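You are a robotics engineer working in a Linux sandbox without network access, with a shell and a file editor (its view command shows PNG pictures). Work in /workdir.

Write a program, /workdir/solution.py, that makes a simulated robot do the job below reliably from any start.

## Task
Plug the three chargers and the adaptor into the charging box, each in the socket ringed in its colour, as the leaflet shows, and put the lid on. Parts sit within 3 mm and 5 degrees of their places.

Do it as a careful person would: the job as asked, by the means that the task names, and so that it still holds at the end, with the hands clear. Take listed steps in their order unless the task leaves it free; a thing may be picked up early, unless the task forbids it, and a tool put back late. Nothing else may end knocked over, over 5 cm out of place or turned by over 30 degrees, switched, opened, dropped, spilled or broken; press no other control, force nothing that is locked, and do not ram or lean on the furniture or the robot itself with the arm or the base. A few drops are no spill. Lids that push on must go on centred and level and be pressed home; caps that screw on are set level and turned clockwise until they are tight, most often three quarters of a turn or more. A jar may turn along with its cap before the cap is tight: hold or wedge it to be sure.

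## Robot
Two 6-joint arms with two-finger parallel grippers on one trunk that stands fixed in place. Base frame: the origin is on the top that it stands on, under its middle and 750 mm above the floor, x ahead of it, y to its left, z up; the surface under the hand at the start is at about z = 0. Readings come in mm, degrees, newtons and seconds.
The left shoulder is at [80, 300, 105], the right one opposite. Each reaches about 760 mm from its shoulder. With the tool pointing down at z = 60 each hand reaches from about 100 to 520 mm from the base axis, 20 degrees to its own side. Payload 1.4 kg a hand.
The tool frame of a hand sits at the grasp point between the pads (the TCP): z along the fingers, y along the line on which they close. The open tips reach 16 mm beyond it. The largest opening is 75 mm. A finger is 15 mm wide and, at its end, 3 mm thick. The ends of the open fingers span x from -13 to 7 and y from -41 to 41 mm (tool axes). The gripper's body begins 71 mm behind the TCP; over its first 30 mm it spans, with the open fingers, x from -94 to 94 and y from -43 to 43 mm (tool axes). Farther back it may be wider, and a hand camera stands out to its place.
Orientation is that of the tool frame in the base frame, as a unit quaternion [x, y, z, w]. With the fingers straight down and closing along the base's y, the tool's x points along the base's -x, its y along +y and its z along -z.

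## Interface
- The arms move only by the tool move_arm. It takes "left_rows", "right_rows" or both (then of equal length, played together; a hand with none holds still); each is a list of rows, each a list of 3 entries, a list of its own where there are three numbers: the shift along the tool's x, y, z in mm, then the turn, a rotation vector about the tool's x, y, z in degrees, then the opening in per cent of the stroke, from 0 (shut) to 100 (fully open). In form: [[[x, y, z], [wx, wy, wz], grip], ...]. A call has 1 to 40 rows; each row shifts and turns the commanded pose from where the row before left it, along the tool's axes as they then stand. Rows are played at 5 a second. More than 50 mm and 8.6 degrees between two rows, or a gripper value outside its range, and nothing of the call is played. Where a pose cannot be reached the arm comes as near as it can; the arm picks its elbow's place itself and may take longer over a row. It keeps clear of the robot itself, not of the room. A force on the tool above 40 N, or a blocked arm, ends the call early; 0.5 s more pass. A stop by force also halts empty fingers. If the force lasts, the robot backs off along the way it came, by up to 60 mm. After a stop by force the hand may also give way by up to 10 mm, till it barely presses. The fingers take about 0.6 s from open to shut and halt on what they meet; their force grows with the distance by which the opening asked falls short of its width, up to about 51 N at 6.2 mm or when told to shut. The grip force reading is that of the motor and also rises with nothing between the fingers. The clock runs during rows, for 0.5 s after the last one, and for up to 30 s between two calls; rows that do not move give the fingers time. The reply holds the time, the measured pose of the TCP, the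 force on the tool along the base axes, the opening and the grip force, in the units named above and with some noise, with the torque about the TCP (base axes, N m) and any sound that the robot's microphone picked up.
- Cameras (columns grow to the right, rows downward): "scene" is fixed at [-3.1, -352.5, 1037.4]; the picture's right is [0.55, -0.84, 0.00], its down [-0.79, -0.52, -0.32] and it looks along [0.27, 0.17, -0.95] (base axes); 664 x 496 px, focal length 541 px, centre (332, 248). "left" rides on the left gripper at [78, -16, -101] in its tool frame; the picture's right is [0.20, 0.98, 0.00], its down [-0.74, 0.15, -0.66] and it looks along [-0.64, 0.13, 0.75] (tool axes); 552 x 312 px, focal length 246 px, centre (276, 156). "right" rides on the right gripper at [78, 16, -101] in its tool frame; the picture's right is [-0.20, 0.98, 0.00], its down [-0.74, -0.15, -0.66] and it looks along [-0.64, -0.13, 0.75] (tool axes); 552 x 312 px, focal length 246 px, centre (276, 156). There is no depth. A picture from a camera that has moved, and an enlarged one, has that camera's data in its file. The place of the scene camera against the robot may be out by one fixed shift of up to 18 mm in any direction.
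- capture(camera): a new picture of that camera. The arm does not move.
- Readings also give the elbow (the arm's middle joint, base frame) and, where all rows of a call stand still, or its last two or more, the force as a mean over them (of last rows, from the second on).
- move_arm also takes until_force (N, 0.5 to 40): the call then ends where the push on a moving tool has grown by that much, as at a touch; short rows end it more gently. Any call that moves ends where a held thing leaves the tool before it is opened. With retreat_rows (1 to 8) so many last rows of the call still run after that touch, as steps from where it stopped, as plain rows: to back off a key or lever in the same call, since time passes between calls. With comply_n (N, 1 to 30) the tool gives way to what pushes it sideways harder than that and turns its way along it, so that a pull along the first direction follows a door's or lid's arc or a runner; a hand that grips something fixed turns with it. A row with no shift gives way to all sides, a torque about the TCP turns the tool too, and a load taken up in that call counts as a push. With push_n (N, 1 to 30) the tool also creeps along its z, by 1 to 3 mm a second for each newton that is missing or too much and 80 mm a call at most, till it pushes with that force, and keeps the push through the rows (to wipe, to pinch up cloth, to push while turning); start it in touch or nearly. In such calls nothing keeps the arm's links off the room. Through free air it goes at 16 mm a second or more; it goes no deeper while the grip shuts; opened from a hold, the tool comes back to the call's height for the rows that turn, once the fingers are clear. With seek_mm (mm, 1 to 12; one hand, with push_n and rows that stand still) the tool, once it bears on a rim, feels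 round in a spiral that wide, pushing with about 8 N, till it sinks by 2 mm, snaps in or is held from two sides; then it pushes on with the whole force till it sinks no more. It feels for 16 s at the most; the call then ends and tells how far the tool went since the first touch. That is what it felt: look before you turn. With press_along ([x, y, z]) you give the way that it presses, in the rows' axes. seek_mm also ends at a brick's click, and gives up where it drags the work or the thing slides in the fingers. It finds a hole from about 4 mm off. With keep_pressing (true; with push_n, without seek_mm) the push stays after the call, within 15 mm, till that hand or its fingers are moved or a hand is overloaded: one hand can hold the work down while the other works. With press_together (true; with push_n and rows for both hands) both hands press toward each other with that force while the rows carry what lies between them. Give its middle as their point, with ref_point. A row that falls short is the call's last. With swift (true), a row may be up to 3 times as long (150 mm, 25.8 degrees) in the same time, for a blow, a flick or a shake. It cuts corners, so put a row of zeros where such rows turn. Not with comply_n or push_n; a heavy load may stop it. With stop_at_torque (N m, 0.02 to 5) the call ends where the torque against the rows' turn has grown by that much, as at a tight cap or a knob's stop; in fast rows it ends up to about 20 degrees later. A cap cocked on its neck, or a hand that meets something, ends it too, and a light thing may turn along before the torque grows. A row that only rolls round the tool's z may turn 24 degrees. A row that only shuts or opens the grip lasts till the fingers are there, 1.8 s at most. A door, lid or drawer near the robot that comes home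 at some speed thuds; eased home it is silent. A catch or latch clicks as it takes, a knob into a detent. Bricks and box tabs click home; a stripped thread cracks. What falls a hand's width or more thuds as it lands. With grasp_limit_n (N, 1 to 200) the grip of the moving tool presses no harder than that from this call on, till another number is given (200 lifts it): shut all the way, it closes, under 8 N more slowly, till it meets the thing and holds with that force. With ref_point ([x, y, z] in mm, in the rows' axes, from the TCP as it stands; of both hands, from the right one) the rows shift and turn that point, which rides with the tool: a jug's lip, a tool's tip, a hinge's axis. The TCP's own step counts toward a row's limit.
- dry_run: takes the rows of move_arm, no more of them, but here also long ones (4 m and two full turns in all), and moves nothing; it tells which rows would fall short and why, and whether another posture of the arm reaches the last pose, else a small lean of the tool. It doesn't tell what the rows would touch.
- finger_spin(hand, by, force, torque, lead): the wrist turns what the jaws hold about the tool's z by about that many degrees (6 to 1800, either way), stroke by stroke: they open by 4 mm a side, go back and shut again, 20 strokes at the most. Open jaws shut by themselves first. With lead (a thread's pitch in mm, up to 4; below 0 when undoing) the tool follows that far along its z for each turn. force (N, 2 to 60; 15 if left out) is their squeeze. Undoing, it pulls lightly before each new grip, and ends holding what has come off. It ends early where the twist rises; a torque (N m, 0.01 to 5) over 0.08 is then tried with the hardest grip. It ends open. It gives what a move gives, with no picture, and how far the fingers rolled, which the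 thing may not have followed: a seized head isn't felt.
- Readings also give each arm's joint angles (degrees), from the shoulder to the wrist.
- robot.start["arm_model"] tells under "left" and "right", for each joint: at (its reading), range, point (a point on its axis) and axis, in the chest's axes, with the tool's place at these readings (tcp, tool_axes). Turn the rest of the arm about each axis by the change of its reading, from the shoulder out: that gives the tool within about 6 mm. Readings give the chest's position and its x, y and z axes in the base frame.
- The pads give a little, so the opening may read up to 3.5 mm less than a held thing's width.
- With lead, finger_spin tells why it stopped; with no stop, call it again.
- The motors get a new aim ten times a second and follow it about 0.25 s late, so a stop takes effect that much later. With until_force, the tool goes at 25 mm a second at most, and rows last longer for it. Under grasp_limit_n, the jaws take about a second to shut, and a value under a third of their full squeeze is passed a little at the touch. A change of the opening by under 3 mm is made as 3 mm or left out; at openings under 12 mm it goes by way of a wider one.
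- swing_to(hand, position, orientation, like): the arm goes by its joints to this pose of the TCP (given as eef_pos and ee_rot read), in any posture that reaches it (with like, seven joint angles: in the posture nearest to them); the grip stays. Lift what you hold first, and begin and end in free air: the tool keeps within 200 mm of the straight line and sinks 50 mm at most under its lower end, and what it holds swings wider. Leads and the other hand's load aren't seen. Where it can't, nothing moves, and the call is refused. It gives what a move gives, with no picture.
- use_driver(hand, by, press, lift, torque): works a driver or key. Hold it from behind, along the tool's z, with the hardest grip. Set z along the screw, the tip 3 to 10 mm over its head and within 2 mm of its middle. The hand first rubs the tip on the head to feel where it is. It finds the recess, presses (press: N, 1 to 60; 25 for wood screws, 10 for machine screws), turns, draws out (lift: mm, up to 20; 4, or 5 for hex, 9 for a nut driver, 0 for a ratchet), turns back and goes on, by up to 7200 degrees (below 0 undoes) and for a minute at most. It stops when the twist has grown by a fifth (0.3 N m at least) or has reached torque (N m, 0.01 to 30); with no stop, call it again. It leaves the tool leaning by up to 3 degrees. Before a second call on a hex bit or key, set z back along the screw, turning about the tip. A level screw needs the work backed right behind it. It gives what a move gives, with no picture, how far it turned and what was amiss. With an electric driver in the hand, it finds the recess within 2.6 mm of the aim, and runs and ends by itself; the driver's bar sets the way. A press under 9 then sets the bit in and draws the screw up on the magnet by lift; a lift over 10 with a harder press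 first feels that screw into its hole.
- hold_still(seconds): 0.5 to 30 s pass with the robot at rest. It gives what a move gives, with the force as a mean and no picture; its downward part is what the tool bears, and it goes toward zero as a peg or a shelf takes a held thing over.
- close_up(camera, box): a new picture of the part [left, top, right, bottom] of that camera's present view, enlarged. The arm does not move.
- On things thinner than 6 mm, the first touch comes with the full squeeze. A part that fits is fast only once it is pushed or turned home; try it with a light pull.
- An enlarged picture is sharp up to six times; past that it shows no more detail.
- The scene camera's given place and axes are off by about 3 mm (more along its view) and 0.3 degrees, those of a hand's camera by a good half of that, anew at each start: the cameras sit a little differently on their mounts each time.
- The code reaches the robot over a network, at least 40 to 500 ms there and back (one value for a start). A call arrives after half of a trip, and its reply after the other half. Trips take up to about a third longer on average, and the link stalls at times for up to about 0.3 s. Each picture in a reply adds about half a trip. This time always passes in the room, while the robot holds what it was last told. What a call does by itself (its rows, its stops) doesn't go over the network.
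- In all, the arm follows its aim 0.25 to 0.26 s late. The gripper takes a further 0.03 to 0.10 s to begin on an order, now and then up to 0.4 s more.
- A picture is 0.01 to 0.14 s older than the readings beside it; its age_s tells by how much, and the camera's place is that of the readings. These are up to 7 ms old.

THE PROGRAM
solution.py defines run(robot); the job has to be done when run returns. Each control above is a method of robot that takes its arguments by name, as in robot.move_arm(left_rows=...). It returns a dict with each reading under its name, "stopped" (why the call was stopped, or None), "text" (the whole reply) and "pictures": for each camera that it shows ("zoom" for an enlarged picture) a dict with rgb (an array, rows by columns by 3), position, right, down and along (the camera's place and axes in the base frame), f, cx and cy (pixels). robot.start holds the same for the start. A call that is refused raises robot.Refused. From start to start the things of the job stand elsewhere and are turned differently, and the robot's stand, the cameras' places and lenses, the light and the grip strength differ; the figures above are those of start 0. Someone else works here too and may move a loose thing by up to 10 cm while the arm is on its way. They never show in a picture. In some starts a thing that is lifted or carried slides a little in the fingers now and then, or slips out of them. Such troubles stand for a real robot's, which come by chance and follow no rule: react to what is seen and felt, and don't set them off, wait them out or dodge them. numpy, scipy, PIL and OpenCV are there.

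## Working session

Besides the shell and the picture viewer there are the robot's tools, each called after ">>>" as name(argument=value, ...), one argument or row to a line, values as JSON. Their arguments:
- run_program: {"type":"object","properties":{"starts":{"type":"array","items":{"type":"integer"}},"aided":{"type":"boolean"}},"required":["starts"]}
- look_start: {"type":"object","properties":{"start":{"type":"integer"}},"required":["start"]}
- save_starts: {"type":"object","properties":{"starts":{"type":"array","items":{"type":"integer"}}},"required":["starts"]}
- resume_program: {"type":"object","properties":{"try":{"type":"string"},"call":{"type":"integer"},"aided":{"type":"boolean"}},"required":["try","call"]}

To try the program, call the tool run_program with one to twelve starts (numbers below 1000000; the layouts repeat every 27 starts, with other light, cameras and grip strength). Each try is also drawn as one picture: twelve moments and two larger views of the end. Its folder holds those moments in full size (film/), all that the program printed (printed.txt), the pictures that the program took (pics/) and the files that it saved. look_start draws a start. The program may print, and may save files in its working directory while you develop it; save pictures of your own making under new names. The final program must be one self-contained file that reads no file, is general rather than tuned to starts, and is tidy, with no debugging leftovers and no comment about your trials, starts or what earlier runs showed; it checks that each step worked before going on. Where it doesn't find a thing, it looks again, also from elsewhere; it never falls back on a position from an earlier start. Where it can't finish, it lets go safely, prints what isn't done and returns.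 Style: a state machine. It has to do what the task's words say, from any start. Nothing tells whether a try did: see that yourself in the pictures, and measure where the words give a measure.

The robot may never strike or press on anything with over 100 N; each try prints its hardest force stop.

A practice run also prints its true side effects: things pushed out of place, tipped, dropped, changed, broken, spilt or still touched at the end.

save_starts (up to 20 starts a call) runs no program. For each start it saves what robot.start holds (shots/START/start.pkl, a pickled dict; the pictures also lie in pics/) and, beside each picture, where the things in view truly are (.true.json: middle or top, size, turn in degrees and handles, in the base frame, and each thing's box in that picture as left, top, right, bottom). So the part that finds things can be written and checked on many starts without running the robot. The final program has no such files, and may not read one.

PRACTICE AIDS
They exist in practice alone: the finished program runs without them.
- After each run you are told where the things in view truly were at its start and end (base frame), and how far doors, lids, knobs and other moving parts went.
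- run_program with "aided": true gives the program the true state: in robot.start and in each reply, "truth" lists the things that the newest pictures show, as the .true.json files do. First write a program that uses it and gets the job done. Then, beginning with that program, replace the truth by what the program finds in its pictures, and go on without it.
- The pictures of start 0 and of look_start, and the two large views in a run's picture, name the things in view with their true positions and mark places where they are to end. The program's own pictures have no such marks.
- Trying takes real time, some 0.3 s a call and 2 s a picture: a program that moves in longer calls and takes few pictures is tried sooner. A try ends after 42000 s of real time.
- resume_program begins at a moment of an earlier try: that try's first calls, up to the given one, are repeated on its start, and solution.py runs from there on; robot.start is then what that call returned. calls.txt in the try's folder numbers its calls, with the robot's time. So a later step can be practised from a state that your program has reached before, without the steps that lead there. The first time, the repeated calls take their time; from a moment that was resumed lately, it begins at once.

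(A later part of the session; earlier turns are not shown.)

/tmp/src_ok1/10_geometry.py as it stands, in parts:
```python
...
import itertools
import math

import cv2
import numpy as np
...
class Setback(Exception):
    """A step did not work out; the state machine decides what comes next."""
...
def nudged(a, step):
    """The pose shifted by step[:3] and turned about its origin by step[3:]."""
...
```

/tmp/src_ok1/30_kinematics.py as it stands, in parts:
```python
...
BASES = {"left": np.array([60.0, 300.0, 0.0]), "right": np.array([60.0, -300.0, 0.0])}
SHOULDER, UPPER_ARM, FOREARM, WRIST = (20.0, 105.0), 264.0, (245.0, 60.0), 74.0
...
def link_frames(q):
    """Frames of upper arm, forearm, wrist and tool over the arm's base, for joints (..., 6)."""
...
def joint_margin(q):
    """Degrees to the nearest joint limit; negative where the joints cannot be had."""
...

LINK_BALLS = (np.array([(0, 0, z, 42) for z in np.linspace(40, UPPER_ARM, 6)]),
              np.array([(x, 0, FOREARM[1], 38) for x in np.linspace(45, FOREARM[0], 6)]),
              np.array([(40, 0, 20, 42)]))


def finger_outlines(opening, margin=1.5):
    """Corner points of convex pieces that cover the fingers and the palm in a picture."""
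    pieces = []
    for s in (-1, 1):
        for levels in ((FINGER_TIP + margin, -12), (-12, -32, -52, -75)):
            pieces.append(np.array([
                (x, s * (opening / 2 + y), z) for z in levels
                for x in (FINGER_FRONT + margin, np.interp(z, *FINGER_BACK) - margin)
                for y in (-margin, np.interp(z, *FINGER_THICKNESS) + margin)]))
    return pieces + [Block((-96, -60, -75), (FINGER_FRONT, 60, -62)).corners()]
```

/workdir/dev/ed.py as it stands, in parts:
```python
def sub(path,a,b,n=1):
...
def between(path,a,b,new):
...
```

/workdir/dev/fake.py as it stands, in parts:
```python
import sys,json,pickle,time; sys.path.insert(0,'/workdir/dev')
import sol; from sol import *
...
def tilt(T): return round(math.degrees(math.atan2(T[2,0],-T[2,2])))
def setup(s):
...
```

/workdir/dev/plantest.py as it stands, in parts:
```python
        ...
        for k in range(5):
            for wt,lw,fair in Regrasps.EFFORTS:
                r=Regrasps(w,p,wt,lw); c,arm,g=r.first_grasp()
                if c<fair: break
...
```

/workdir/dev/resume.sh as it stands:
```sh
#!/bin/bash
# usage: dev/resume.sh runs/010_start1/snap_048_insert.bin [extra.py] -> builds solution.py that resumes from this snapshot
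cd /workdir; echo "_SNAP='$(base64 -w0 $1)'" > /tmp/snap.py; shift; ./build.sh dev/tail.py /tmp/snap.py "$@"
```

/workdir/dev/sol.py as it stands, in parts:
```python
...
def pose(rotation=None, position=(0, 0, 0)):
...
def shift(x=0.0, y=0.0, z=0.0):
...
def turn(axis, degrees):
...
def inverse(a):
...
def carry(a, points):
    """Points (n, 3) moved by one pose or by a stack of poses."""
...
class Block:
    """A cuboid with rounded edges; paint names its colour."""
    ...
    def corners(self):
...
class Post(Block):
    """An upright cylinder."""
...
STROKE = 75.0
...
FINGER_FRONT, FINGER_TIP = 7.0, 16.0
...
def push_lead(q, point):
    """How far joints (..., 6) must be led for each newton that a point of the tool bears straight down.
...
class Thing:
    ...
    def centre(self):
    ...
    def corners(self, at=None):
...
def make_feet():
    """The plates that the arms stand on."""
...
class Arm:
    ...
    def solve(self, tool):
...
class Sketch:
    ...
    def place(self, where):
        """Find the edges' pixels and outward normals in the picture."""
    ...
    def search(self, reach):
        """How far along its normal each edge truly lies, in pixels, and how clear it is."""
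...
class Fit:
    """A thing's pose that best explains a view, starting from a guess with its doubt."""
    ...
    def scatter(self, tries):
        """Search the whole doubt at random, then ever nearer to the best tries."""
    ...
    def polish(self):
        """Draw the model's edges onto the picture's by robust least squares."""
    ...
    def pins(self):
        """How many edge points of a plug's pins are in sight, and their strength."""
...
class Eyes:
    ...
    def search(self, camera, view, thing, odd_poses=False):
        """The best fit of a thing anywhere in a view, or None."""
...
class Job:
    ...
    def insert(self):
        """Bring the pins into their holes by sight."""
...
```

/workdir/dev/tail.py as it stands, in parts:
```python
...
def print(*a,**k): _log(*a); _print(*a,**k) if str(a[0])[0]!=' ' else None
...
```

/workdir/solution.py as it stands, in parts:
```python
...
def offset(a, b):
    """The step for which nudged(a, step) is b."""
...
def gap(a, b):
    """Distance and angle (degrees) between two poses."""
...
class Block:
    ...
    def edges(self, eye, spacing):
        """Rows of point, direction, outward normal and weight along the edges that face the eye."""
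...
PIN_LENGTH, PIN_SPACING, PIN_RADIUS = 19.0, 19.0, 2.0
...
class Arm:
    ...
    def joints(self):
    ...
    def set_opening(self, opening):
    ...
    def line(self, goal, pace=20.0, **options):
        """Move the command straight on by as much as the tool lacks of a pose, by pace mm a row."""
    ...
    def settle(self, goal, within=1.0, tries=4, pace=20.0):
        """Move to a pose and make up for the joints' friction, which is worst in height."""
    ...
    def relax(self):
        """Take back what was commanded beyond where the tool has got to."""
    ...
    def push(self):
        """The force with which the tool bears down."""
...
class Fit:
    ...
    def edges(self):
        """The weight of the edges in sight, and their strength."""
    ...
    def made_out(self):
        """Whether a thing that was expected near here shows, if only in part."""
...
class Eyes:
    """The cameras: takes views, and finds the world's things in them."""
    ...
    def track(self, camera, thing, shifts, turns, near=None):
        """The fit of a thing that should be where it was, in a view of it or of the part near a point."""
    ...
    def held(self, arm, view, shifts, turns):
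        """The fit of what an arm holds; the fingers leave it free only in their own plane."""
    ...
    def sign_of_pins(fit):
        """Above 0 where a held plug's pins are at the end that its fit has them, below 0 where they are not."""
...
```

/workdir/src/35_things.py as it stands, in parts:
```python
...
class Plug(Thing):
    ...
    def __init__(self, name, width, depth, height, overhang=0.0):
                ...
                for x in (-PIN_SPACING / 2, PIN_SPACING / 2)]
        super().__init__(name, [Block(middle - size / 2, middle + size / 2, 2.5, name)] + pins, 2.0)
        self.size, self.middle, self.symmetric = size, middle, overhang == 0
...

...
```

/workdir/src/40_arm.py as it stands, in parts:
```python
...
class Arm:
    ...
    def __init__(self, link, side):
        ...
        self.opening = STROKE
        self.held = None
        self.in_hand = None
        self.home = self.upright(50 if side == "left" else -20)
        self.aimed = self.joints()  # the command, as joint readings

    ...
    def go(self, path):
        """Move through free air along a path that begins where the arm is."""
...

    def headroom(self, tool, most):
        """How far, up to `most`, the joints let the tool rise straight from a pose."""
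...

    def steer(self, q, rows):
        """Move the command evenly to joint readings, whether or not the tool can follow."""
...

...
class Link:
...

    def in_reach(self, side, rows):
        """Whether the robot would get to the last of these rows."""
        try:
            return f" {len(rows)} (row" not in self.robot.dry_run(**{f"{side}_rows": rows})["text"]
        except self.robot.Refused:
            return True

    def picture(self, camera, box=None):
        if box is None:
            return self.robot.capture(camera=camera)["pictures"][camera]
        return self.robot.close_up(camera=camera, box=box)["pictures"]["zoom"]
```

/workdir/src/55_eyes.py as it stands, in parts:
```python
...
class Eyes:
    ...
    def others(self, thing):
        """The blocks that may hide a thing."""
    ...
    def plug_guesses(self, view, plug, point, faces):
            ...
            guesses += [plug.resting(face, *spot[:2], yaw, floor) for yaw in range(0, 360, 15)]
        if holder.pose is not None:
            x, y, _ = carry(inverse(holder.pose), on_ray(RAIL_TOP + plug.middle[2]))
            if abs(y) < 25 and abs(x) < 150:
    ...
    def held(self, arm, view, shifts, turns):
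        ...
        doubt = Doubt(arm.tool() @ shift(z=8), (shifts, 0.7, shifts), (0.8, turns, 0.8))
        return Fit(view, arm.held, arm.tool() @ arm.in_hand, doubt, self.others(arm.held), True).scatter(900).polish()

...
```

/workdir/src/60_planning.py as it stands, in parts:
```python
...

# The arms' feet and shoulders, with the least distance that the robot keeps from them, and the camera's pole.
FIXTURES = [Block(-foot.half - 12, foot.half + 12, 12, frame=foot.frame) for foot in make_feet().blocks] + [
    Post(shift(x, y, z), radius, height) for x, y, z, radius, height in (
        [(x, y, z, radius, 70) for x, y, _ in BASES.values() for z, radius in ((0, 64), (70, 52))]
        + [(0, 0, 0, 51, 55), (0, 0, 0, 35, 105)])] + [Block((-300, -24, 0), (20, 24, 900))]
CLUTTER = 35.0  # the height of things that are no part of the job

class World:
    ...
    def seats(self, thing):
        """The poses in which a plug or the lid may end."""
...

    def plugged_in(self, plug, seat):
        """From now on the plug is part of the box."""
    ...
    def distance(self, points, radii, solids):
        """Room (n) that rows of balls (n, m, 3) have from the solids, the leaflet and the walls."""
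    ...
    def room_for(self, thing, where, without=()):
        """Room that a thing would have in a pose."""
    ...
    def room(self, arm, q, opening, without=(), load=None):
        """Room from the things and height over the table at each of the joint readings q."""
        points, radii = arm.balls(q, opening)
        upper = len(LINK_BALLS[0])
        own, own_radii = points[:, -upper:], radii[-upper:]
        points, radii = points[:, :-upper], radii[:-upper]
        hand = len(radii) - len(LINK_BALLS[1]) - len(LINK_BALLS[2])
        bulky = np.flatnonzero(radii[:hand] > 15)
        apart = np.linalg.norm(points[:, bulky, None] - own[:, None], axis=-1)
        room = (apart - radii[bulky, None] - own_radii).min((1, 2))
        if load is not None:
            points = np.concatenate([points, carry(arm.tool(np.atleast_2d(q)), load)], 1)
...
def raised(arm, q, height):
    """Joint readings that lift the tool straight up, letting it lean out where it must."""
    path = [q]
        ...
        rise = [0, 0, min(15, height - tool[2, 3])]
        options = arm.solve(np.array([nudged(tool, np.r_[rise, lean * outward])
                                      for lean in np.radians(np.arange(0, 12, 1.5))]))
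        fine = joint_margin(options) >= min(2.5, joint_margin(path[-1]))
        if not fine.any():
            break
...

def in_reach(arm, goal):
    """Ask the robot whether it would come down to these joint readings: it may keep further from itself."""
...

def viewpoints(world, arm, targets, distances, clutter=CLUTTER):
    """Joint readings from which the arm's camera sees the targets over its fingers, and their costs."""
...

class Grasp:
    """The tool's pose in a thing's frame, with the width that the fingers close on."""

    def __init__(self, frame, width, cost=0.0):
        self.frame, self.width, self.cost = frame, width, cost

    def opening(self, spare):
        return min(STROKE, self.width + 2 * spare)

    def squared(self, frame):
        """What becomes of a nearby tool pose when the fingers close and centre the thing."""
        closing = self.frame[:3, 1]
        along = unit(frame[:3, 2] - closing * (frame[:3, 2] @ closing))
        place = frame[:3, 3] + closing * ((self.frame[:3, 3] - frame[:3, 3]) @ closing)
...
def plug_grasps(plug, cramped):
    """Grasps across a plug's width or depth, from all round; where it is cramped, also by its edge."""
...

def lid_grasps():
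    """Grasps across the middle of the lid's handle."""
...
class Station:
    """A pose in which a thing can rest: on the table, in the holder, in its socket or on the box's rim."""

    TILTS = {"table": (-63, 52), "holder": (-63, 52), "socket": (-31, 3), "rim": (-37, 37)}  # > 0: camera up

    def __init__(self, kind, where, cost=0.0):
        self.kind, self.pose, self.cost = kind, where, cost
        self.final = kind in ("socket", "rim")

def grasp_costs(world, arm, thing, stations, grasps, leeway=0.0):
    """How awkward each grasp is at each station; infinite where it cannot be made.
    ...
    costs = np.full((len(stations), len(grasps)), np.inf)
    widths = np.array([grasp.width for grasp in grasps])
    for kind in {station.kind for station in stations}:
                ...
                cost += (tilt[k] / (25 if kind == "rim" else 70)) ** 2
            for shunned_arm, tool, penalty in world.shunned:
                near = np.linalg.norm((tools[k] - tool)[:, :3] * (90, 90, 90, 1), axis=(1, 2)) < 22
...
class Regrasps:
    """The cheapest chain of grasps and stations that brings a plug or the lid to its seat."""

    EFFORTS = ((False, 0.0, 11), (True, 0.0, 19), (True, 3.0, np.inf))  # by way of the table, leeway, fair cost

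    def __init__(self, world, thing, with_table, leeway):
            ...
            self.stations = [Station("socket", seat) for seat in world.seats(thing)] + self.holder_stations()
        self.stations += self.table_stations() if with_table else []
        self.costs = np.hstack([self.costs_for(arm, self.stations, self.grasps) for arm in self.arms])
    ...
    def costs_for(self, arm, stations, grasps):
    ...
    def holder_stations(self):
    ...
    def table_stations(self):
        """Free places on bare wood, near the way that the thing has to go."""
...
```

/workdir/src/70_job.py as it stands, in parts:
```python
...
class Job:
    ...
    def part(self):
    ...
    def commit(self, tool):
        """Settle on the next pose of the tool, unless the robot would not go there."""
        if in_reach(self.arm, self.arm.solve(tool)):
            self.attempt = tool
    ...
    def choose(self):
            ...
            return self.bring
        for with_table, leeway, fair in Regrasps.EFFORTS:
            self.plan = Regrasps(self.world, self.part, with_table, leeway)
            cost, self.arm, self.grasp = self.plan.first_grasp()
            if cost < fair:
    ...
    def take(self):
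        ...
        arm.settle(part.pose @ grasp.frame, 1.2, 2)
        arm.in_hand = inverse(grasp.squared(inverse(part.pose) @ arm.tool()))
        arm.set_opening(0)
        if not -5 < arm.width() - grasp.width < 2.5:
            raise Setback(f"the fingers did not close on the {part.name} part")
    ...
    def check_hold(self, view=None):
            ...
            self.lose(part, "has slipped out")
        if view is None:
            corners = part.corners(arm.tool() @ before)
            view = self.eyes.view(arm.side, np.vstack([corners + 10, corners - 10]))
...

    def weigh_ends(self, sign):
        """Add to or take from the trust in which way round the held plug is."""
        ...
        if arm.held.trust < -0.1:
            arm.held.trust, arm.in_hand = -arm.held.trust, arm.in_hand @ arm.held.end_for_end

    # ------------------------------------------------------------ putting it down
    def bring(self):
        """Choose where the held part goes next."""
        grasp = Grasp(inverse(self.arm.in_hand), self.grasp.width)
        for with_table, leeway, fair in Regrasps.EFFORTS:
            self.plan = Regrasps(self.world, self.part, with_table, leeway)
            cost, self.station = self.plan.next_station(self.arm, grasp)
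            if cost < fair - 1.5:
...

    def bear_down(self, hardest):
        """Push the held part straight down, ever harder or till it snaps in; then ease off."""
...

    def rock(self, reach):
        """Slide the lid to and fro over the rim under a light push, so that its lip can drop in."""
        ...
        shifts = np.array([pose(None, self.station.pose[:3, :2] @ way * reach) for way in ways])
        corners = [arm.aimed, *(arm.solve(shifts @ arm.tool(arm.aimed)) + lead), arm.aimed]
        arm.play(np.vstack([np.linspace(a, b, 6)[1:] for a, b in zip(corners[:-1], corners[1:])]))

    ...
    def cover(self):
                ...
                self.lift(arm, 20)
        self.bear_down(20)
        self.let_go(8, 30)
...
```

```bash
cd /workdir; cat dev/ed.py; cat > /tmp/e1.py <<'EOF'
import sys; sys.path.insert(0,'/workdir/dev')
from ed import *
sub('30_kinematics.py','''LINK_BALLS = (np.array([(0, 0, z, 42) for z in np.linspace(40, UPPER_ARM, 6)]),
              np.array([(x, 0, FOREARM[1], 38) for x in np.linspace(45, FOREARM[0], 6)]),
              np.array([(40, 0, 20, 42)]))
''','''LINK_BALLS = (np.array([(0, 0, z, 42) for z in np.linspace(40, UPPER_ARM, 6)]),
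              np.array([(x, 0, FOREARM[1], 38) for x in np.linspace(45, FOREARM[0], 6)]),
              np.array([(40, 0, 20, 42)]))


def leave_to_go(side, q):
    """By how many mm the robot, which keeps a hand off its own body, allows joint readings (..., 6)."""
    balls = [(x, s * y, z, radius) for s in (-1, 1)
             for x, y, z, radius in ((-8, 34, -19, 47), (-4, 51, -64, 43), (-55, 29, -63, 64))]
    balls = np.array(balls + [(83, 18 if side == "right" else -18, -118, 44)], float)
    upper, _, _, tool = link_frames(q)
    centres = carry(tool, balls[:, :3]) + BASES[side]
    body = [Block(base - (11, 79, 100), base + (11, 79, 54)) for base in BASES.values()] + [Post(np.eye(4), 10, 900)]
    distances = [block.distance(centres) for block in body]
    distances.append(Post(np.eye(4), 18.5, UPPER_ARM).distance(carry(inverse(upper) @ tool, balls[:, :3])))
    return (np.min(distances, 0) - balls[:, 3]).min(-1)
''')
sub('60_planning.py','''# The arms' feet and shoulders, with the least distance that the robot keeps from them, and the camera's pole.
FIXTURES = [Block(-foot.half - 12, foot.half + 12, 12, frame=foot.frame) for foot in make_feet().blocks] + [
    Post(shift(x, y, z), radius, height) for x, y, z, radius, height in (
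        [(x, y, z, radius, 70) for x, y, _ in BASES.values() for z, radius in ((0, 64), (70, 52))]
        + [(0, 0, 0, 51, 55), (0, 0, 0, 35, 105)])] + [Block((-300, -24, 0), (20, 24, 900))]
''','''# The arms' feet and shoulders, and the scene camera's pole.
FIXTURES = make_feet().blocks + [Post(pose(None, base), 48, 140) for base in BASES.values()] + [
    Post(np.eye(4), 51, 55), Post(np.eye(4), 35, 105), Block((-300, -24, 0), (20, 24, 900))]
''')
sub('60_planning.py','''        points, radii = arm.balls(q, opening)
        upper = len(LINK_BALLS[0])
        own, own_radii = points[:, -upper:], radii[-upper:]
        points, radii = points[:, :-upper], radii[:-upper]
        hand = len(radii) - len(LINK_BALLS[1]) - len(LINK_BALLS[2])
        bulky = np.flatnonzero(radii[:hand] > 15)
        apart = np.linalg.norm(points[:, bulky, None] - own[:, None], axis=-1)
        room = (apart - radii[bulky, None] - own_radii).min((1, 2))
''','''        points, radii = arm.balls(q, opening)
        points, radii = points[:, :-len(LINK_BALLS[0])], radii[:-len(LINK_BALLS[0])]
        room = leave_to_go(arm.side, np.atleast_2d(q))
''')
EOF
python3 /tmp/e1.py; ./build.sh dev/tail.py; cd dev; cat > /tmp/n1.py <<'EOF'
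import sys; sys.path.insert(0,'/workdir/dev')
from fake import *
w,arms=setup(8); p=w.plugs[2]; G=plug_grasps(p,True)
for arm in arms.values():
    C=[]
    for lean,yaw in itertools.product((0,10,-10,20,-20,30,-30),(0,15,-15,30,-30)):
        sk=shift(z=8)@turn('x',lean)@turn('z',yaw)@shift(z=-8)
        T=p.pose@np.array([g.frame for g in G])@sk; q=arm.solve(T); m=np.minimum(joint_margin(q),joint_margin(arm.solve(shift(z=35)@T)))
        k=np.flatnonzero((m>1)&(np.abs(T[:,2,1])<.6)&(T[:,2,2]<-.4))
        if not len(k): continue
        op=36+9+0.3*abs(lean)+0.4*abs(yaw)
        r,h=w.room(arm,q[k],op,[p]); g=leave_to_go(arm.side,q[k])
        C+=[(min(r[i],h[i]),g[i],lean,yaw,G[k[i]].cost,tilt(T[k[i]]),np.degrees(q[k[i]]).round()) for i in range(len(k))]
    for c in sorted(C,key=lambda c:-c[0])[:6]: print(arm.side,'%.1f g%.1f'%c[:2],*c[2:])
print('pushes')
c=p.centre()
for arm in arms.values():
    C=[]
    for d in range(0,360,15):
        u=np.array([math.cos(math.radians(d)),math.sin(math.radians(d)),0])
        if min(w.room_for(p,pose(None,u*s)@p.pose) for s in (20,40,55))<3: continue
        back=(p.corners()-c)@-u; back=back.max()+10
        R=np.array([turn('z',y)@turn('y',180+t)@turn('x',l) for y in range(0,360,15) for t in range(-40,41,10) for l in (-20,-10,0,10,20)])
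        worst=np.full(len(R),99.)
        for s,z in ((-back,45),(-back,10),(0,10),(55-back+10,10)):
            T=pose(None,c*(1,1,0)+u*s+(0,0,z))@R@shift(z=-16); q=arm.solve(T); ok=joint_margin(q)>2; worst[~ok]=-99; ok&=worst>-20
            if ok.any(): r,h=w.room(arm,q[ok],0,[p]); worst[ok]=np.minimum(worst[ok],np.minimum(r,h+3))
        i=worst.argmax(); print(arm.side,d,round(worst[i],1),(worst>2).sum(),np.degrees(q[i]).round())
EOF
python3 /tmp/n1.py
```

```text
def sub(path,a,b,n=1):
    path='/workdir/src/'+path if '/' not in path else path
    s=open(path).read(); assert s.count(a)>=1,(path,a); open(path,'w').write(s.replace(a,b,n))
def between(path,a,b,new):
    path='/workdir/src/'+path if '/' not in path else path
    s=open(path).read(); i=s.index(a); j=s.index(b,i+1); open(path,'w').write(s[:i]+new+s[j:])
left 4.3 g4.3 20 0 1.5 -42 [-82.  37.  -4.  15.  15. -38.]
left 2.9 g8.9 20 0 1.0 -34 [-81.  40. -12.  25.   9. -41.]
left 2.8 g3.4 20 0 1.0 -38 [-82.  38.  -7.  20.  12. -40.]
left 2.7 g9.8 20 0 1.5 -38 [-81.  39.  -9.  21.  12. -39.]
left 1.8 g4.7 10 -15 1.0 -34 [-83.  42. -16.  32.  21. -58.]
left 1.7 g4.0 30 0 1.5 -48 [-80.  33.   8.  -2.   7. -33.]
right 3.8 g6.2 -20 0 1.0 4 [-15. -35.  64.  59.  20.  17.]
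right 3.7 g5.2 -10 -30 0.0 -22 [ 38. -51.  67.  58. -15.  35.]
right 3.5 g4.5 -20 0 1.0 9 [-16. -29.  62.  59.  21.  16.]
right 3.4 g3.4 -20 0 1.0 13 [-18. -23.  61.  60.  22.  14.]
right 3.2 g4.0 -20 0 1.5 13 [-17. -26.  62.  60.  22.  15.]
right 3.1 g3.1 -20 0 1.5 17 [-18. -20.  61.  61.  23.  14.]
pushes
left 60 -8.9 0 [-73.  32.   6.   9. -11. -10.]
left 75 -5.6 0 [-74.  32.   7.   8. -10. -11.]
left 90 -0.1 0 [-75.  31.   7.   8. -10. -12.]
left 105 -2.4 0 [-78.  35.  -3.  22.  -2. -28.]
left 120 -1.6 0 [-78.  40. -14.  36.   1. -45.]
left 270 4.3 2 [-77.  43. -12.  16.  -9. -13.]
left 285 1.4 0 [-80.  46. -21.  31.   8. -42.]
left 315 -4.5 0 [-73.  62. -54.  69. -33.  98.]
left 330 -7.6 0 [-73.  62. -53.  68. -33.  98.]
right 60 -10.4 0 [ 60. -21.  56.  56. -28.  49.]
right 75 -6.1 0 [ 35. -31.  59.  56.  -8.  49.]
right 90 -2.7 0 [ 63.  25.  33.  75.  -8. -31.]
right 105 0.6 0 [ 69.  19.  38.  71. -13. -16.]
right 120 -2.0 0 [ 15. -41.  64.  60.   7.  45.]
right 270 -1.3 0 [ 37. -46.  65.  62. -20.  37.]
right 285 0.9 0 [ 54. -11.  55.  62. -12. -35.]
right 315 -6.7 0 [ 49. -27.  59.  61. -28.  54.]
right 330 -9.7 0 [ 45. -23.  57.  58. -22.  32.]
```

```bash
cd /workdir; python3 - <<'EOF'
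import re,glob
for r in sorted(glob.glob('runs/031_start*')+glob.glob('runs/027_start*')):
    L=open(r+'/log.txt').read().split('\n'); st=''
    for l in L:
        if '==' in l: st=l.split()[2]
        m=re.search(r'held (\w+) (m\S+).*moved \[(.*?)\] \[(.*?)\] err \[(.*?)\]',l)
        if m and m[1]!='lid':
            a=list(map(float,m[3].split())); b=list(map(float,m[4].split()))
            if max(map(abs,a))>2.8 or max(map(abs,b))>3.2: print(r[5:8],r.split('start')[1],l.split()[0],st,m[1],m[2],a,b,l.split('true')[-1][-8:])
EOF
```

```text
027 4 [75] set_down blue m0.41 [-0.2, 0.4, -2.3] [-8.7, -0.5, -0.3]  68.0] 3
027 4 [179] take black m0.42 [-0.4, -2.4, 1.6] [-4.1, -0.4, 0.1]  62.0] 1
027 4 [184] withdraw black m0.53 [-0.4, -2.2, 0.9] [-3.3, -0.2, -0.3] 114.0] 2
027 4 [225] take pink m0.28 [-0.5, -0.1, 2.8] [3.3, -1.1, 0.2] 30.0] 88
027 4 [258] insert pink m0.61 [-2.6, 0.7, 0.8] [0.2, 3.5, -0.4]  76.0] 0
027 4 [338] set_down grey m0.45 [-0.2, -1.9, -1.6] [-6.4, -0.2, -0.3]  71.0] 2
031 0 [173] take black m0.67 [-0.3, 1.5, -1.8] [-3.3, 0.2, 0.0] 36.0] 90
031 0 [369] take pink m0.52 [-0.1, -0.2, 1.2] [4.1, -0.5, 0.3]  66.0] 1
031 0 [372] insert pink m0.62 [1.1, 0.3, -6.7] [0.1, -4.4, -0.1] 112.0] 2
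031 0 [431] withdraw grey m0.59 [0.1, -0.4, -2.9] [-3.4, 0.5, -0.2] 103.0] 9
031 0 [436] set_down grey m0.67 [-0.1, -0.9, -2.9] [-1.0, 0.3, 0.2]  69.0] 7
031 0 [464] insert grey m0.57 [-0.1, 2.2, -2.2] [4.3, 0.2, 0.2] 116.0] 4
031 2 [332] set_down black m0.61 [0.1, -0.2, -19.7] [-0.1, -5.8, 0.3] 34.0] 91
031 5 [69] insert blue m0.37 [0.9, 0.1, -0.2] [0.4, -3.3, 0.1]  50.0] 2
031 5 [251] take black m0.55 [0.6, -1.2, 3.5] [-0.7, -0.9, -0.5]  73.0] 4
031 5 [251] take black m0.59 [1.3, 1.4, 4.4] [4.4, -2.0, -0.8]  73.0] 4
031 8 [101] insert blue m0.59 [0.2, 0.2, -0.7] [0.5, 3.8, 0.2]  69.0] 1
031 9 [588] insert pink m0.53 [-0.4, -2.3, -0.6] [-5.8, 0.9, 0.1]  70.0] 2
031 9 [591] insert pink m0.36 [-0.3, -2.1, -1.2] [-4.9, 0.7, -0.1]  50.0] 2
```

```bash
cd /workdir
cat > /tmp/e2.py <<'EOF'
import sys; sys.path.insert(0,'/workdir/dev')
from ed import *
sub('35_things.py','middle + size / 2, 2.5, name)','middle + size / 2, 3.0, name)')
sub('10_geometry.py','import math\n','import math\nimport re\n')
# --- arm
sub('40_arm.py','''        self.held = None
        self.in_hand = None
''','''        self.held = None
        self.gripped = self.in_hand = None  # the held thing's pose as it was taken, and as last seen
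''')
between('40_arm.py','    def headroom(self','    def steer(self','''    def margin(self, q):
        """How far joint readings lie inside what the arm can and may do, in degrees or mm."""
        return np.minimum(joint_margin(q), leave_to_go(self.side, np.nan_to_num(q)))

    def headroom(self, tool, most):
        """How far, up to `most`, the tool can rise straight from a pose."""
        heights = np.linspace(most, min(most, 30), 10)
        fine = self.margin(self.solve(np.array([shift(z=height) @ tool for height in heights]))) > 0.5
        return heights[fine.argmax() if fine.any() else -1]

    def allows(self, goals):
        """Ask the robot to which of these joint readings it would go."""
        lead_in = np.linspace(self.aimed, goals[0], 7)[1:-1]
        return self.link.in_reach(self.side, self.rows(np.vstack([lead_in, goals])))[len(lead_in):]

''')
between('40_arm.py','    def in_reach(self','    def picture(self','''    def in_reach(self, side, rows):
        """For each row, whether the robot would get there."""
        try:
            short = re.search(r"short: row ([\\d, ]+)", self.robot.dry_run(**{f"{side}_rows": rows})["text"])
        except self.robot.Refused as refusal:
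            raise Setback(f"a dry run was refused: {refusal}") from None
        numbers = re.findall(r"\\d+", short[1]) if short else []
        return np.array([str(k + 1) not in numbers for k in range(len(rows))])

''')
# --- eyes
sub('55_eyes.py','''        return Fit(view, arm.held, arm.tool() @ arm.in_hand, doubt, self.others(arm.held), True).scatter(900).polish()''',
'''        return Fit(view, arm.held, arm.tool() @ arm.gripped, doubt, self.others(arm.held), True).scatter(900).polish()''')
# --- planning
between('60_planning.py','def in_reach(arm, goal)','def viewpoints(','')
sub('60_planning.py','''        options = arm.solve(np.array([nudged(tool, np.r_[rise, lean * outward])
                                      for lean in np.radians(np.arange(0, 12, 1.5))]))
        fine = joint_margin(options) >= min(2.5, joint_margin(path[-1]))
''','''        leans = np.radians(sorted(np.arange(-6, 12, 1.5), key=abs))
        options = arm.solve(np.array([nudged(tool, np.r_[rise, lean * outward]) for lean in leans]))
        fine = arm.margin(options) >= min(2.5, arm.margin(path[-1]))
''')
sub('60_planning.py','letting it lean out where it must','letting it lean where it must')
between('60_planning.py','class Grasp:','    def squared(','''class Grasp:
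    """The tool's pose in a thing's frame, with the width that the fingers close on.

    A grasp with slack lies askew to the faces and needs that much more width.
    """

    def __init__(self, frame, width, cost=0.0, slack=0.0):
        self.frame, self.width, self.cost, self.slack = frame, width, cost, slack

    def opening(self, spare):
        return min(STROKE, self.width + self.slack + 2 * spare)

''')
sub('60_planning.py','''def lid_grasps():''','''def skewed(grasps):
    """Grasps that lean or turn off the faces: good only for moving a plug out of a tight place."""
    return [Grasp(grasp.frame @ shift(z=8) @ turn("x", lean) @ turn("z", yaw) @ shift(z=-8), grasp.width,
                  grasp.cost + 2, slack=(abs(lean) + abs(yaw)) / 3)
            for grasp in grasps for lean in (-20, -10, 0, 10, 20) for yaw in (-16, 0, 16) if lean or yaw]


def top_presses(plug):
    """Poses of the shut fingers on a plug's top, over its pins."""
    return [Grasp(shift(z=plug.size[2]) @ turn("z", yaw) @ turn("y", 180 + tilt) @ shift(z=-FINGER_TIP), 0.0)
            for yaw in range(0, 360, 15) for tilt in range(-24, 25, 4)]


def lid_grasps():''')
between('60_planning.py','    TILTS = {','    def __init__(self, kind','''    # The tool's tilt there, above 0 with the camera up; "top" is a plug in its socket, pressed from above.
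    TILTS = {"table": (-63, 52), "holder": (-63, 52), "socket": (-31, 3), "top": (-25, 25), "rim": (-37, 37)}
    PUSHES = {"socket": 42.0, "top": 42.0, "rim": 28.0}  # N, as commanded

''')
sub('60_planning.py','''self.final = kind in ("socket", "rim")''','''self.final = kind in self.PUSHES''')
between('60_planning.py','    widths = np.array([grasp.width for','            for shunned_arm, tool','''    widths = np.array([grasp.opening(0) for grasp in grasps])
    square = np.array([not grasp.slack for grasp in grasps])
    for kind in {station.kind for station in stations}:
        rows = np.array([i for i, station in enumerate(stations) if station.kind == kind])
        tools = np.array([stations[i].pose for i in rows])[:, None] @ frames
        tilt = np.degrees(np.arctan2(tools[..., 2, 0], -tools[..., 2, 2]))
        low, high = Station.TILTS[kind]
        i, j = np.nonzero((np.abs(tools[..., 2, 1]) < 0.45) & (tilt > low) & (tilt < high) & (square | (kind == "table")))
        if not len(i):
            continue
        tools, tilt = tools[i, j], tilt[i, j]
        q = arm.solve(tools)
        margin = np.minimum(joint_margin(q), arm.margin(arm.solve(shift(z=35) @ tools))) + leeway / 2
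        for width in np.unique(widths):
            k = np.flatnonzero((margin > 3) & (widths[j] == width))
            if not len(k):
                continue
            opening = min(STROKE, width + (5 if kind == "socket" else 9))
            room, height = world.room(arm, q[k], opening, without=[thing])
            room = room + leeway
            cost = 1 + 3 / np.maximum(room, 0.1) + 2 / (margin[k] - 2) + 1 / np.maximum(height, 0.1)
            if kind in Station.PUSHES:
                pressed = q[k] + Station.PUSHES[kind] * push_lead(q[k], (0, 0, 20))
                cost += np.clip((4 - arm.margin(pressed)) / 4, 0, 6)
            if kind == "socket":
                pins_abreast = np.abs(frames[j[k], 0, 1]) > 0.7
                pins_hidden = frames[j[k], 0, 0] * thing.middle[0] > 8
                cost += np.where(pins_abreast, ((tilt[k] + 14) / 14) ** 2, 1 + ((tilt[k] + 22) / 14) ** 2) + pins_hidden
            else:
                cost += (tilt[k] / (25 if kind in Station.PUSHES else 70)) ** 2
''')
between('60_planning.py','    EFFORTS = ((False','        self.stations += self.table_stations()','''    # By way of the table, leeway, with skewed grasps, and the cost that is good enough.
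    EFFORTS = ((False, 0.0, False, 11), (True, 0.0, False, 19), (True, 3.0, False, 30), (True, 1.5, True, np.inf))

    def __init__(self, world, thing, with_table, leeway, askew):
        self.world, self.thing, self.arms, self.leeway = world, thing, list(world.arms.values()), leeway
        if thing is world.lid:
            self.grasps = lid_grasps()
            self.stations = [Station("rim", seat) for seat in world.seats(thing)]
        else:
            self.grasps = plug_grasps(thing, leeway > 0)
            self.stations = [Station("socket", seat) for seat in world.seats(thing)] + self.holder_stations()
            if askew:
                options = skewed(self.grasps[::3])
                costs = np.min([self.costs_for(arm, [Station("table", thing.pose)], options)[0] for arm in self.arms], 0)
                self.grasps += [options[k] for k in np.argsort(costs)[:80]]
''')
EOF
python3 /tmp/e2.py; sed -i 's/for wt,lw,fair in Regrasps.EFFORTS:/for wt,lw,sk,fair in Regrasps.EFFORTS:/; s/Regrasps(w,p,wt,lw)/Regrasps(w,p,wt,lw,sk)/; s/out+=.\*.\*(lw>0)/out+="*"*(lw>0)+"!"*sk/' dev/plantest.py; ./build.sh dev/tail.py; cd dev; (python3 plantest.py 8 2 9 13 14 15 16 18 22 0 1 3 4 > /tmp/p1.txt &  python3 plantest.py 5 6 7 10 11 12 17 19 20 21 23 24 25 26 > /tmp/p2.txt; wait); cat /tmp/p1.txt /tmp/p2.txt
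```

```text
8 by-120: |blu(8) RW-40>h50 RW-14>s-14 |bla(11) RW-4>t-4 RW36>h-54 RW-14>s-14 |pin*!(20) LW-34>t-34 RW-44>h46 RW-14>s-14 |gre(9) RW36>h-54 RT-22>s-22 |lid(3) R-12>r-12 28s
2 by-320: |blu(11) RW-8>t-8 RW36>h-54 RW-14>s-14 |bla(11) RW-48>h42 RW-2>s-2 |pin(9) RW-48>h42 RT-18>s-18 |gre(15) RW-4>t-4 RW36>h-54 RT-6>s-6 |lid(3) R-4>r-4 13s
9 by-320: |blu(12) RW0>t0 RW36>h-54 RW-14>s-14 |bla(12) RW-12>t-12 RW36>h-54 RW-10>s-10 |pin(12) RW-4>t-4 RW36>h-54 RW-10>s-10 |gre(11) RW32>h-58 RT-10>s-10 |lid(3) R0>r0 10s
13 by-320: |blu(12) RW-4>t-4 RW36>h-54 RW-14>s-14 |bla(7) RW36>h-54 RW-10>s-10 |pin ? |gre ? |lid(3) R0>r0 4s
14 by-320: |blu(12) RW0>t0 RW36>h-54 RW-14>s-14 |bla(7) RW36>h-54 RW-10>s-10 |pin(12) RW-4>t-4 RW36>h-54 RW-10>s-10 |gre(15) RW10>t0 RW36>h-54 RT-18>s-18 |lid(3) R0>r0 12s
15 by80: |blu(12) LW4>t4 RW-48>h42 LW-18>s-18 |bla*(13) RW-24>t-24 RW36>h-54 RW-18>s-18 |pin(14) RW-36>t-36 RW36>h-54 RW-14>s-14 |gre(12) RW0>t0 RW-48>h42 LT-26>s-26 |lid(3) L-4>r-4 28s
16 by-320: |blu(3) RW-14>s-14 |bla(12) RW0>t0 RW36>h-54 RW-2>s-2 |pin(13) RW-8>t-8 RW36>h-54 RT-18>s-18 |gre(4) RT-18>s-18 |lid(3) R-4>r-4 5s
18 by-320: |blu(7) RW36>h-54 RW-14>s-14 |bla(7) RW32>h-58 RW-10>s-10 |pin(12) RW-12>t-12 RW36>h-54 RW-10>s-10 |gre(14) RW4>t4 RW36>h-54 RT-10>s-10 |lid(3) R0>r0 9s
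22 by-320: |blu(3) RW-14>s-14 |bla(11) RW0>t0 RW36>h-54 RW-10>s-10 |pin(8) RW32>h-58 RW-10>s-10 |gre(11) RW-48>h42 RT-10>s-10 |lid(3) R0>r0 7s
0 by-120: |blu(3) RW-14>s-14 |bla(8) RW-40>h50 RW-14>s-14 |pin(13) LW-40>t-40 RW-48>h42 RW-14>s-14 |gre(13) RW12>t0 RW-48>h42 RT-22>s-22 |lid(3) R-8>r-8 9s
1 by-20: |blu(3) RW-14>s-14 |bla(7) RW-44>h46 RW-14>s-14 |pin(13) LW-28>t-28 RW-48>h42 RW-14>s-14 |gre(14) RW-8>t-8 RW-48>h42 RT-22>s-22 |lid(3) L-12>r-12 11s
3 by80: |blu(13) LW-12>t-12 RW-48>h42 LW-22>s-22 |bla(11) RW0>t0 RW-48>h42 RW-18>s-18 |pin(12) LW-12>t-12 RW-48>h42 RW-14>s-14 |gre(11) RW33>h-62 LT-26>s-26 |lid(3) L-4>r-4 20s
4 by80: |blu(13) RW-4>t-4 RW32>h-58 LW-18>s-18 |bla(7) RW-44>h46 RW-18>s-18 |pin(8) RW-44>h46 RW-14>s-14 |gre(12) RW0>t0 RW-48>h42 LT-26>s-26 |lid(3) L-4>r-4 14s
5 by80: |blu(4) LW-26>s-26 |bla(7) RW28>h-62 LW-14>s-14 |pin(4) RW-14>s-14 |gre(13) LW-8>t-8 RW-44>h46 LT-22>s-22 |lid(3) L-4>r-4 11s
6 by80: |blu(12) RW-4>t-4 RW36>h-54 LW-14>s-14 |bla(7) RW-44>h46 RW-18>s-18 |pin(12) RW-12>t-12 RW-44>h46 RW-14>s-14 |gre(9) RW32>h-58 LT-26>s-26 |lid(3) L-4>r-4 13s
7 by80: |blu(10) RW-40>h50 RT-22>s-22 |bla(7) RW36>h-54 LW-18>s-18 |pin(8) RW-48>h42 RW-14>s-14 |gre(12) RW0>t0 RW-44>h46 LT-26>s-26 |lid(3) L-4>r-4 10s
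10 by80: |blu(12) LW-4>t-4 RW-48>h42 LW-18>s-18 |bla(12) LW-8>t-8 RW-48>h42 LW-18>s-18 |pin(8) RW-40>h50 RW-14>s-14 |gre(11) RW-40>h50 LT-26>s-26 |lid(3) L-4>r-4 15s
11 by-120: |blu(12) RW-8>t-8 RW-48>h42 RW-14>s-14 |bla(12) RW-4>t-4 RW36>h-54 RW-14>s-14 |pin(12) RW-8>t-8 RW-48>h42 RW-14>s-14 |gre(9) RW-48>h42 RT-22>s-22 |lid(3) R-4>r-4 15s
12 by80: |blu(13) RW8>t8 RW-44>h46 LW-18>s-18 |bla(11) LW0>t0 RW-48>h42 RW-18>s-18 |pin(8) RW28>h-62 RW-14>s-14 |gre(13) LW-20>t-20 RW-48>h42 LT-26>s-26 |lid(3) L-4>r-4 15s
17 by80: |blu(9) RW-44>h46 RT-22>s-22 |bla(12) LW-4>t-4 RW-48>h42 RW-18>s-18 |pin(13) LW-12>t-12 LW36>h-54 RW-14>s-14 |gre(12) RW0>t0 RW-48>h42 LT-26>s-26 |lid(3) L-4>r-4 17s
19 by-120: |blu(12) RW4>t4 RW36>h-54 RW-14>s-14 |bla(11) RW0>t0 RW36>h-54 RW-14>s-14 |pin(8) RW-40>h50 RW-14>s-14 |gre(14) RW-16>t-16 RW-48>h42 RT-22>s-22 |lid(3) L-20>r-20 16s
20 by80: |blu(13) RW-12>t-12 RW36>h-54 LW-22>s-22 |bla(11) RW-4>t-4 RW-48>h42 RW-18>s-18 |pin(14) RW4>t4 RW-48>h42 RW-14>s-14 |gre(9) RW36>h-54 LT-26>s-26 |lid(3) L-4>r-4 19s
21 by-220: |blu(12) RW-4>t-4 RW-44>h46 RW-14>s-14 |bla(12) RW0>t0 RW-48>h42 RW-14>s-14 |pin(4) RW-14>s-14 |gre(14) RW16>t16 RW36>h-54 RT-18>s-18 |lid(3) R-4>r-4 12s
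23 by80: |blu(8) RW-48>h42 LW-22>s-22 |bla(12) RW0>t0 RW-48>h42 RW-18>s-18 |pin(12) LW-8>t-8 RW-48>h42 RW-14>s-14 |gre(9) RW-44>h46 LT-26>s-26 |lid(3) L-4>r-4 15s
24 by80: |blu(12) RW-8>t-8 RW32>h-58 LW-18>s-18 |bla(12) RW0>t0 RW-44>h46 RW-18>s-18 |pin(13) RW-8>t-8 RW-48>h42 RW-14>s-14 |gre(9) RW32>h-58 LT-26>s-26 |lid(3) L-4>r-4 18s
25 by30: |blu(14) RW-48>t-48 RW36>h-54 RW-14>s-14 |bla(8) RW28>h-62 RW-14>s-14 |pin(9) LW28>h-62 RW-14>s-14 |gre(14) RW-8>t-8 LW32>h-58 RT-22>s-22 |lid(3) L-4>r-4 13s
26 by-420: |blu(12) RW-8>t-8 RW36>h-54 RW-10>s-10 |bla(11) RW-8>t-8 RW36>h-54 RW-14>s-14 |pin(13) RW-16>t-16 RW36>h-54 RW-14>s-14 |gre(16) RW-12>t-12 RW36>h-54 RT-10>h-10 RT-22>s-22 |lid(3) R-4>r-4 13s
```

```bash
cd /workdir; cat > /tmp/e3.py <<'EOF'
import sys; sys.path.insert(0,'/workdir/dev')
from ed import *
J='70_job.py'
sub(J,'if in_reach(self.arm, self.arm.solve(tool)):','if self.arm.allows([self.arm.solve(tool)]).all():')
between(J,'        for with_table, leeway, fair in Regrasps.EFFORTS:\n            self.plan = Regrasps(self.world, self.part','            cost, self.arm, self.grasp','''        if self.inspected_by and (seat := self.world.socket_under(self.part)) is not None:
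            self.seat = inverse(self.world.box.pose) @ seat
            return self.press_top
        for *effort, fair in Regrasps.EFFORTS:
            self.plan = Regrasps(self.world, self.part, *effort)
''')
sub(J,'''        grasp = Grasp(inverse(self.arm.in_hand), self.grasp.width)
        for with_table, leeway, fair in Regrasps.EFFORTS:
            self.plan = Regrasps(self.world, self.part, with_table, leeway)
''','''        grasp = Grasp(inverse(self.arm.in_hand), self.grasp.width, slack=self.grasp.slack)
        for *effort, fair in Regrasps.EFFORTS[:-1]:
            self.plan = Regrasps(self.world, self.part, *effort)
''')
sub(J,'''        arm.in_hand = inverse(grasp.squared(inverse(part.pose) @ arm.tool()))
        arm.set_opening(0)
        if not -5 < arm.width() - grasp.width < 2.5:''','''        arm.gripped = arm.in_hand = inverse(grasp.squared(inverse(part.pose) @ arm.tool()))
        arm.set_opening(0)
        if not -5 < arm.width() - grasp.width < 2.5 + grasp.slack:''')
between(J,'        if view is None:\n            corners = part.corners(arm.tool() @ before)','    def weigh_ends','''        if self.grasp.slack:
            return False
        if view is None:
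            corners = part.corners(arm.tool() @ before)
            view = self.eyes.view(arm.side, np.vstack([corners + 10, corners - 10]))
        fit = self.eyes.held(arm, view, 1.0, 0.6)
        if fit.merit < Eyes.SURE or np.abs(fit.scores).max() > 2.5:
            wider = self.eyes.held(arm, view, 5.0, 8.0)
            if wider.merit > fit.merit + 0.06 and wider.made_out():
                fit, arm.gripped = wider, inverse(arm.tool()) @ wider.pose
        if fit.made_out():
            arm.in_hand = inverse(arm.tool()) @ fit.pose
            if isinstance(part, Plug) and not part.symmetric:
                self.weigh_ends(self.eyes.sign_of_pins(fit))
        distance, angle = gap(before, arm.in_hand)
        return distance > 4 or angle > 5

''')
sub(J,'''            arm.held.trust, arm.in_hand = -arm.held.trust, arm.in_hand @ arm.held.end_for_end
''','''            arm.held.trust = -arm.held.trust
            arm.gripped, arm.in_hand = arm.gripped @ arm.held.end_for_end, arm.in_hand @ arm.held.end_for_end
''')
between(J,'    def bear_down(self','    def rock(self','''    def bear_down(self, point, hardest):
        """Push straight down with a point of the tool, ever harder or till something snaps in; then ease off."""
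        arm = self.arm
        rest, lead, force = arm.aimed, push_lead(arm.joints(), point), 0.0
        forces = np.linspace(0, 1.7 * hardest, 24)
        most = forces[np.cumprod(arm.allows(rest + forces[1:, None] * lead)).sum()]
        while "snap" not in self.link.sounds and arm.push() < hardest - 2 and force < most:
            force = min(force + min(8, 1.2 * (hardest - arm.push())), most)
            if arm.steer(rest + force * lead, 4):
                return
        arm.steer(rest, 6)

    def push_home(self):
        """Push the plug till it snaps in; if it wedges, try it leaning either way between the fingers."""
        arm, seat = self.arm, self.world.box.pose @ self.seat
        closing = "x" if abs(arm.in_hand[1, 0]) > 0.7 else "y"
        try:
            for lean in (0, 2.5, -2.5):
                if lean:
                    arm.line(self.hand_for(seat @ turn(closing, lean)), 3)
                self.bear_down(arm.in_hand[:3, 3], self.HARDEST_PUSH)
                if "snap" in self.link.sounds:
                    break
        finally:
            self.let_go(2.5, 45)
        return self.check_plug

    def check_plug(self):
        """See that the plug stands in its socket, all the way down."""
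        plug, box = self.part, self.world.box
        plug.pose = box.pose @ self.seat
        snapped = "snap" in self.link.sounds
        fit = self.eyes.track(self.arm.side, plug, (0.5, 0.5, 4 if snapped else 8), 1.0)
        proud = (fit.pose - plug.pose)[2, 3]
        if fit.edges()[1] < 0.5:
            self.lose(plug, "is not in its socket")
        if proud > (4.0 if snapped else 1.5):
            plug.pose = shift(z=proud) @ plug.pose
            return self.press_top
        self.world.plugged_in(plug, self.seat)
        return self.next_part

    def press_top(self):
        """Press a plug that stands proud of its socket home with the shut fingers."""
        plug, seat = self.part, self.world.box.pose @ self.seat
        self.count_setback(f"the {plug.name} plug does not go home")
        presses = top_presses(plug)
        costs = {arm: grasp_costs(self.world, arm, plug, [Station("top", seat)], presses)[0] + 3 * (arm is not self.arm)
                 for arm in self.arms.values()}
        arm = self.arm = min(costs, key=lambda arm: costs[arm].min())
        if not np.isfinite(costs[arm].min()):
            raise Setback(f"the top of the {plug.name} plug is out of reach")
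        frame = presses[costs[arm].argmin()].frame
        self.calibrate(arm)
        self.hover(plug.pose @ frame, 40)
        self.attempt = seat @ frame
        self.follow(plug, 2, 1)
        arm.set_opening(0)
        arm.settle(shift(z=10) @ plug.pose @ frame, 1.0, 3, 8)
        self.link.sounds = ""
        arm.line(shift(z=-8) @ plug.pose @ frame, 3, until_force=8)
        self.bear_down((0, 0, FINGER_TIP), self.HARDEST_PUSH)
        arm.relax()
        self.lift(arm, 45)
        arm.set_opening(STROKE)
        self.refine(self.world.box, 1.5, 0.4)
        return self.check_plug

''')
sub(J,'''        corners = [arm.aimed, *(arm.solve(shifts @ arm.tool(arm.aimed)) + lead), arm.aimed]
''','''        corners = arm.solve(shifts @ arm.tool(arm.aimed)) + lead
        corners = [arm.aimed, *corners[arm.allows(corners)], arm.aimed]
''')
sub(J,'self.bear_down(20)','self.bear_down(arm.in_hand[:3, 3], 20)')
sub('60_planning.py','''    def plugged_in(self''','''    def socket_under(self, thing):
        """The seat of a plug whose pins already stand in their holes, or None."""
        for seat in self.seats(thing) if isinstance(thing, Plug) else ():
            step = offset(seat, thing.pose)
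            if np.linalg.norm(step[:2]) < 5 and step[2] < PIN_LENGTH - 3 and gap(seat, thing.pose)[1] < 10:
                return seat
        return None

    def plugged_in(self''')
EOF
python3 /tmp/e3.py; ./build.sh dev/tail.py; python3 -c "import ast;ast.parse(open('solution.py').read())"; ls runs/031_start2/snap* | head -70 | xargs -n1 basename | tr '\n' ' '
```

```text
snap_000_begin.bin snap_001_survey.bin snap_048_scout.bin snap_079_choose.bin snap_079_inspect.bin snap_083_choose.bin snap_084_take.bin snap_095_bring.bin snap_096_set_down.bin snap_1036_withdraw.bin snap_1040_choose.bin snap_1040_survey.bin snap_104_choose.bin snap_104_inspect.bin snap_1058_choose.bin snap_1058_inspect.bin snap_1062_choose.bin snap_1062_inspect.bin snap_107_choose.bin snap_1082_choose.bin snap_1083_take.bin snap_1086_withdraw.bin snap_108_take.bin snap_1090_choose.bin snap_1090_survey.bin snap_1117_scout.bin snap_118_bring.bin snap_119_set_down.bin snap_1205_withdraw.bin snap_1209_choose.bin snap_1209_survey.bin snap_1236_scout.bin snap_129_choose.bin snap_129_inspect.bin snap_1324_withdraw.bin snap_1328_choose.bin snap_1328_survey.bin snap_133_choose.bin snap_134_take.bin snap_1355_scout.bin snap_1407_choose.bin snap_1407_inspect.bin snap_1427_withdraw.bin snap_1431_choose.bin snap_1431_survey.bin snap_1458_scout.bin snap_145_bring.bin snap_146_insert.bin snap_1556_choose.bin snap_1556_inspect.bin snap_1559_choose.bin snap_1560_take.bin snap_1572_bring.bin snap_1573_set_down.bin snap_1583_choose.bin snap_1583_inspect.bin snap_1586_choose.bin snap_1587_take.bin snap_1599_bring.bin snap_1600_set_down.bin snap_1609_withdraw.bin snap_1614_bring.bin snap_1614_choose.bin snap_1615_set_down.bin snap_1625_put_back.bin snap_1631_lay_down.bin snap_1635_finish.bin snap_1636_report.bin snap_171_push_home.bin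 snap_187_check_plug.bin 
```

```bash
cd /workdir; cat > /tmp/e4.py <<'EOF'
import sys; sys.path.insert(0,'/workdir/dev')
from ed import *
sub('55_eyes.py','''        if holder.pose is not None:
            x, y, _ = carry(inverse(holder.pose), on_ray''','''        if len(floors) > 1:
            guesses += [shift(z=proud) @ self.world.seats(plug)[0] for proud in (0, 5, 10, 15)]
        if holder.pose is not None:
            x, y, _ = carry(inverse(holder.pose), on_ray''')
EOF
python3 /tmp/e4.py; cat > dev/extra.py <<'EOF'
def _patch(job):
    for a in job.arms.values(): a.gripped=a.in_hand
    job.grasp.slack=0
    def st():
        job.let_go(2.5,45); return job.check_plug
    job.next_part=lambda:None
    return st
_snap=lambda *a:None
EOF
dev/resume.sh runs/031_start2/snap_171_push_home.bin dev/extra.py
```

```text
(no output)
```

>>> resume_program(
  try="031_start2",
  call=171,
  aided=true,
)

```text
start 2: the program ran to its end; ended at 359 s after 21 calls; force stops 0; side effects: none; picture: runs/036_start2/film.png
truly, at the start (base frame, mm): blue charger middle [277.0, -638.0, 13.0], turned 63.0 degrees; black charger middle [156.0, -498.0, 17.0], turned -98.0 degrees; pink charger middle [1.0, -572.0, 14.0], turned -163.0 degrees; grey adaptor middle [354.0, -307.0, 20.0], turned -57.0 degrees; charging box lid middle [257.0, -83.0, 18.0], turned -7.0 degrees; leaflet middle [510.0, 290.0, 133.0], turned -90.0 degrees; leaflet middle [544.0, -280.0, 133.0], turned -90.0 degrees; charging box middle [220.0, -320.0, 41.0], turned -90.0 degrees; camera body middle [287.0, 134.0, 18.0], turned -78.0 degrees; camera bracket middle [306.0, 488.0, 9.0], turned -96.0 degrees; battery cover middle [300.0, 50.0, 8.0], turned -105.0 degrees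; steel thumb nut middle [175.0, 150.0, 8.0], turned 90.0 degrees; charging box cord middle [493.0, -548.0, 21.0]; charger holder middle [264.0, -553.0, 14.0], turned -90.0 degrees; camera battery middle [180.0, 60.0, 14.0], turned -15.0 degrees
truly, at the end (base frame, mm): blue charger middle [220.0, -232.0, 42.0], turned 90.0 degrees; black charger middle [156.0, -498.0, 17.0], turned -98.0 degrees; pink charger middle [1.0, -572.0, 14.0], turned -163.0 degrees; grey adaptor middle [354.0, -307.0, 20.0], turned -57.0 degrees; charging box lid middle [257.0, -83.0, 18.0], turned -7.0 degrees; charging box middle [220.0, -320.0, 41.0], turned -90.0 degrees; camera bracket middle [306.0, 488.0, 9.0], turned -96.0 degrees; battery cover middle [300.0, 50.0, 8.0], turned -105.0 degrees; camera battery middle [180.0, 60.0, 14.0], turned -15.0 degrees; leaflet middle [544.0, -280.0, 133.0], turned -90.0 degrees; steel thumb nut middle [175.0, 150.0, 8.0], turned 90.0 degrees; charger holder middle [264.0, -554.0, 14.0], turned -90.0 degrees; leaflet middle [510.0, 290.0, 133.0], turned -90.0 degrees; camera body middle [287.0, 134.0, 18.0], turned -78.0 degrees; charging box cord middle [493.0, -548.0, 21.0]
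```

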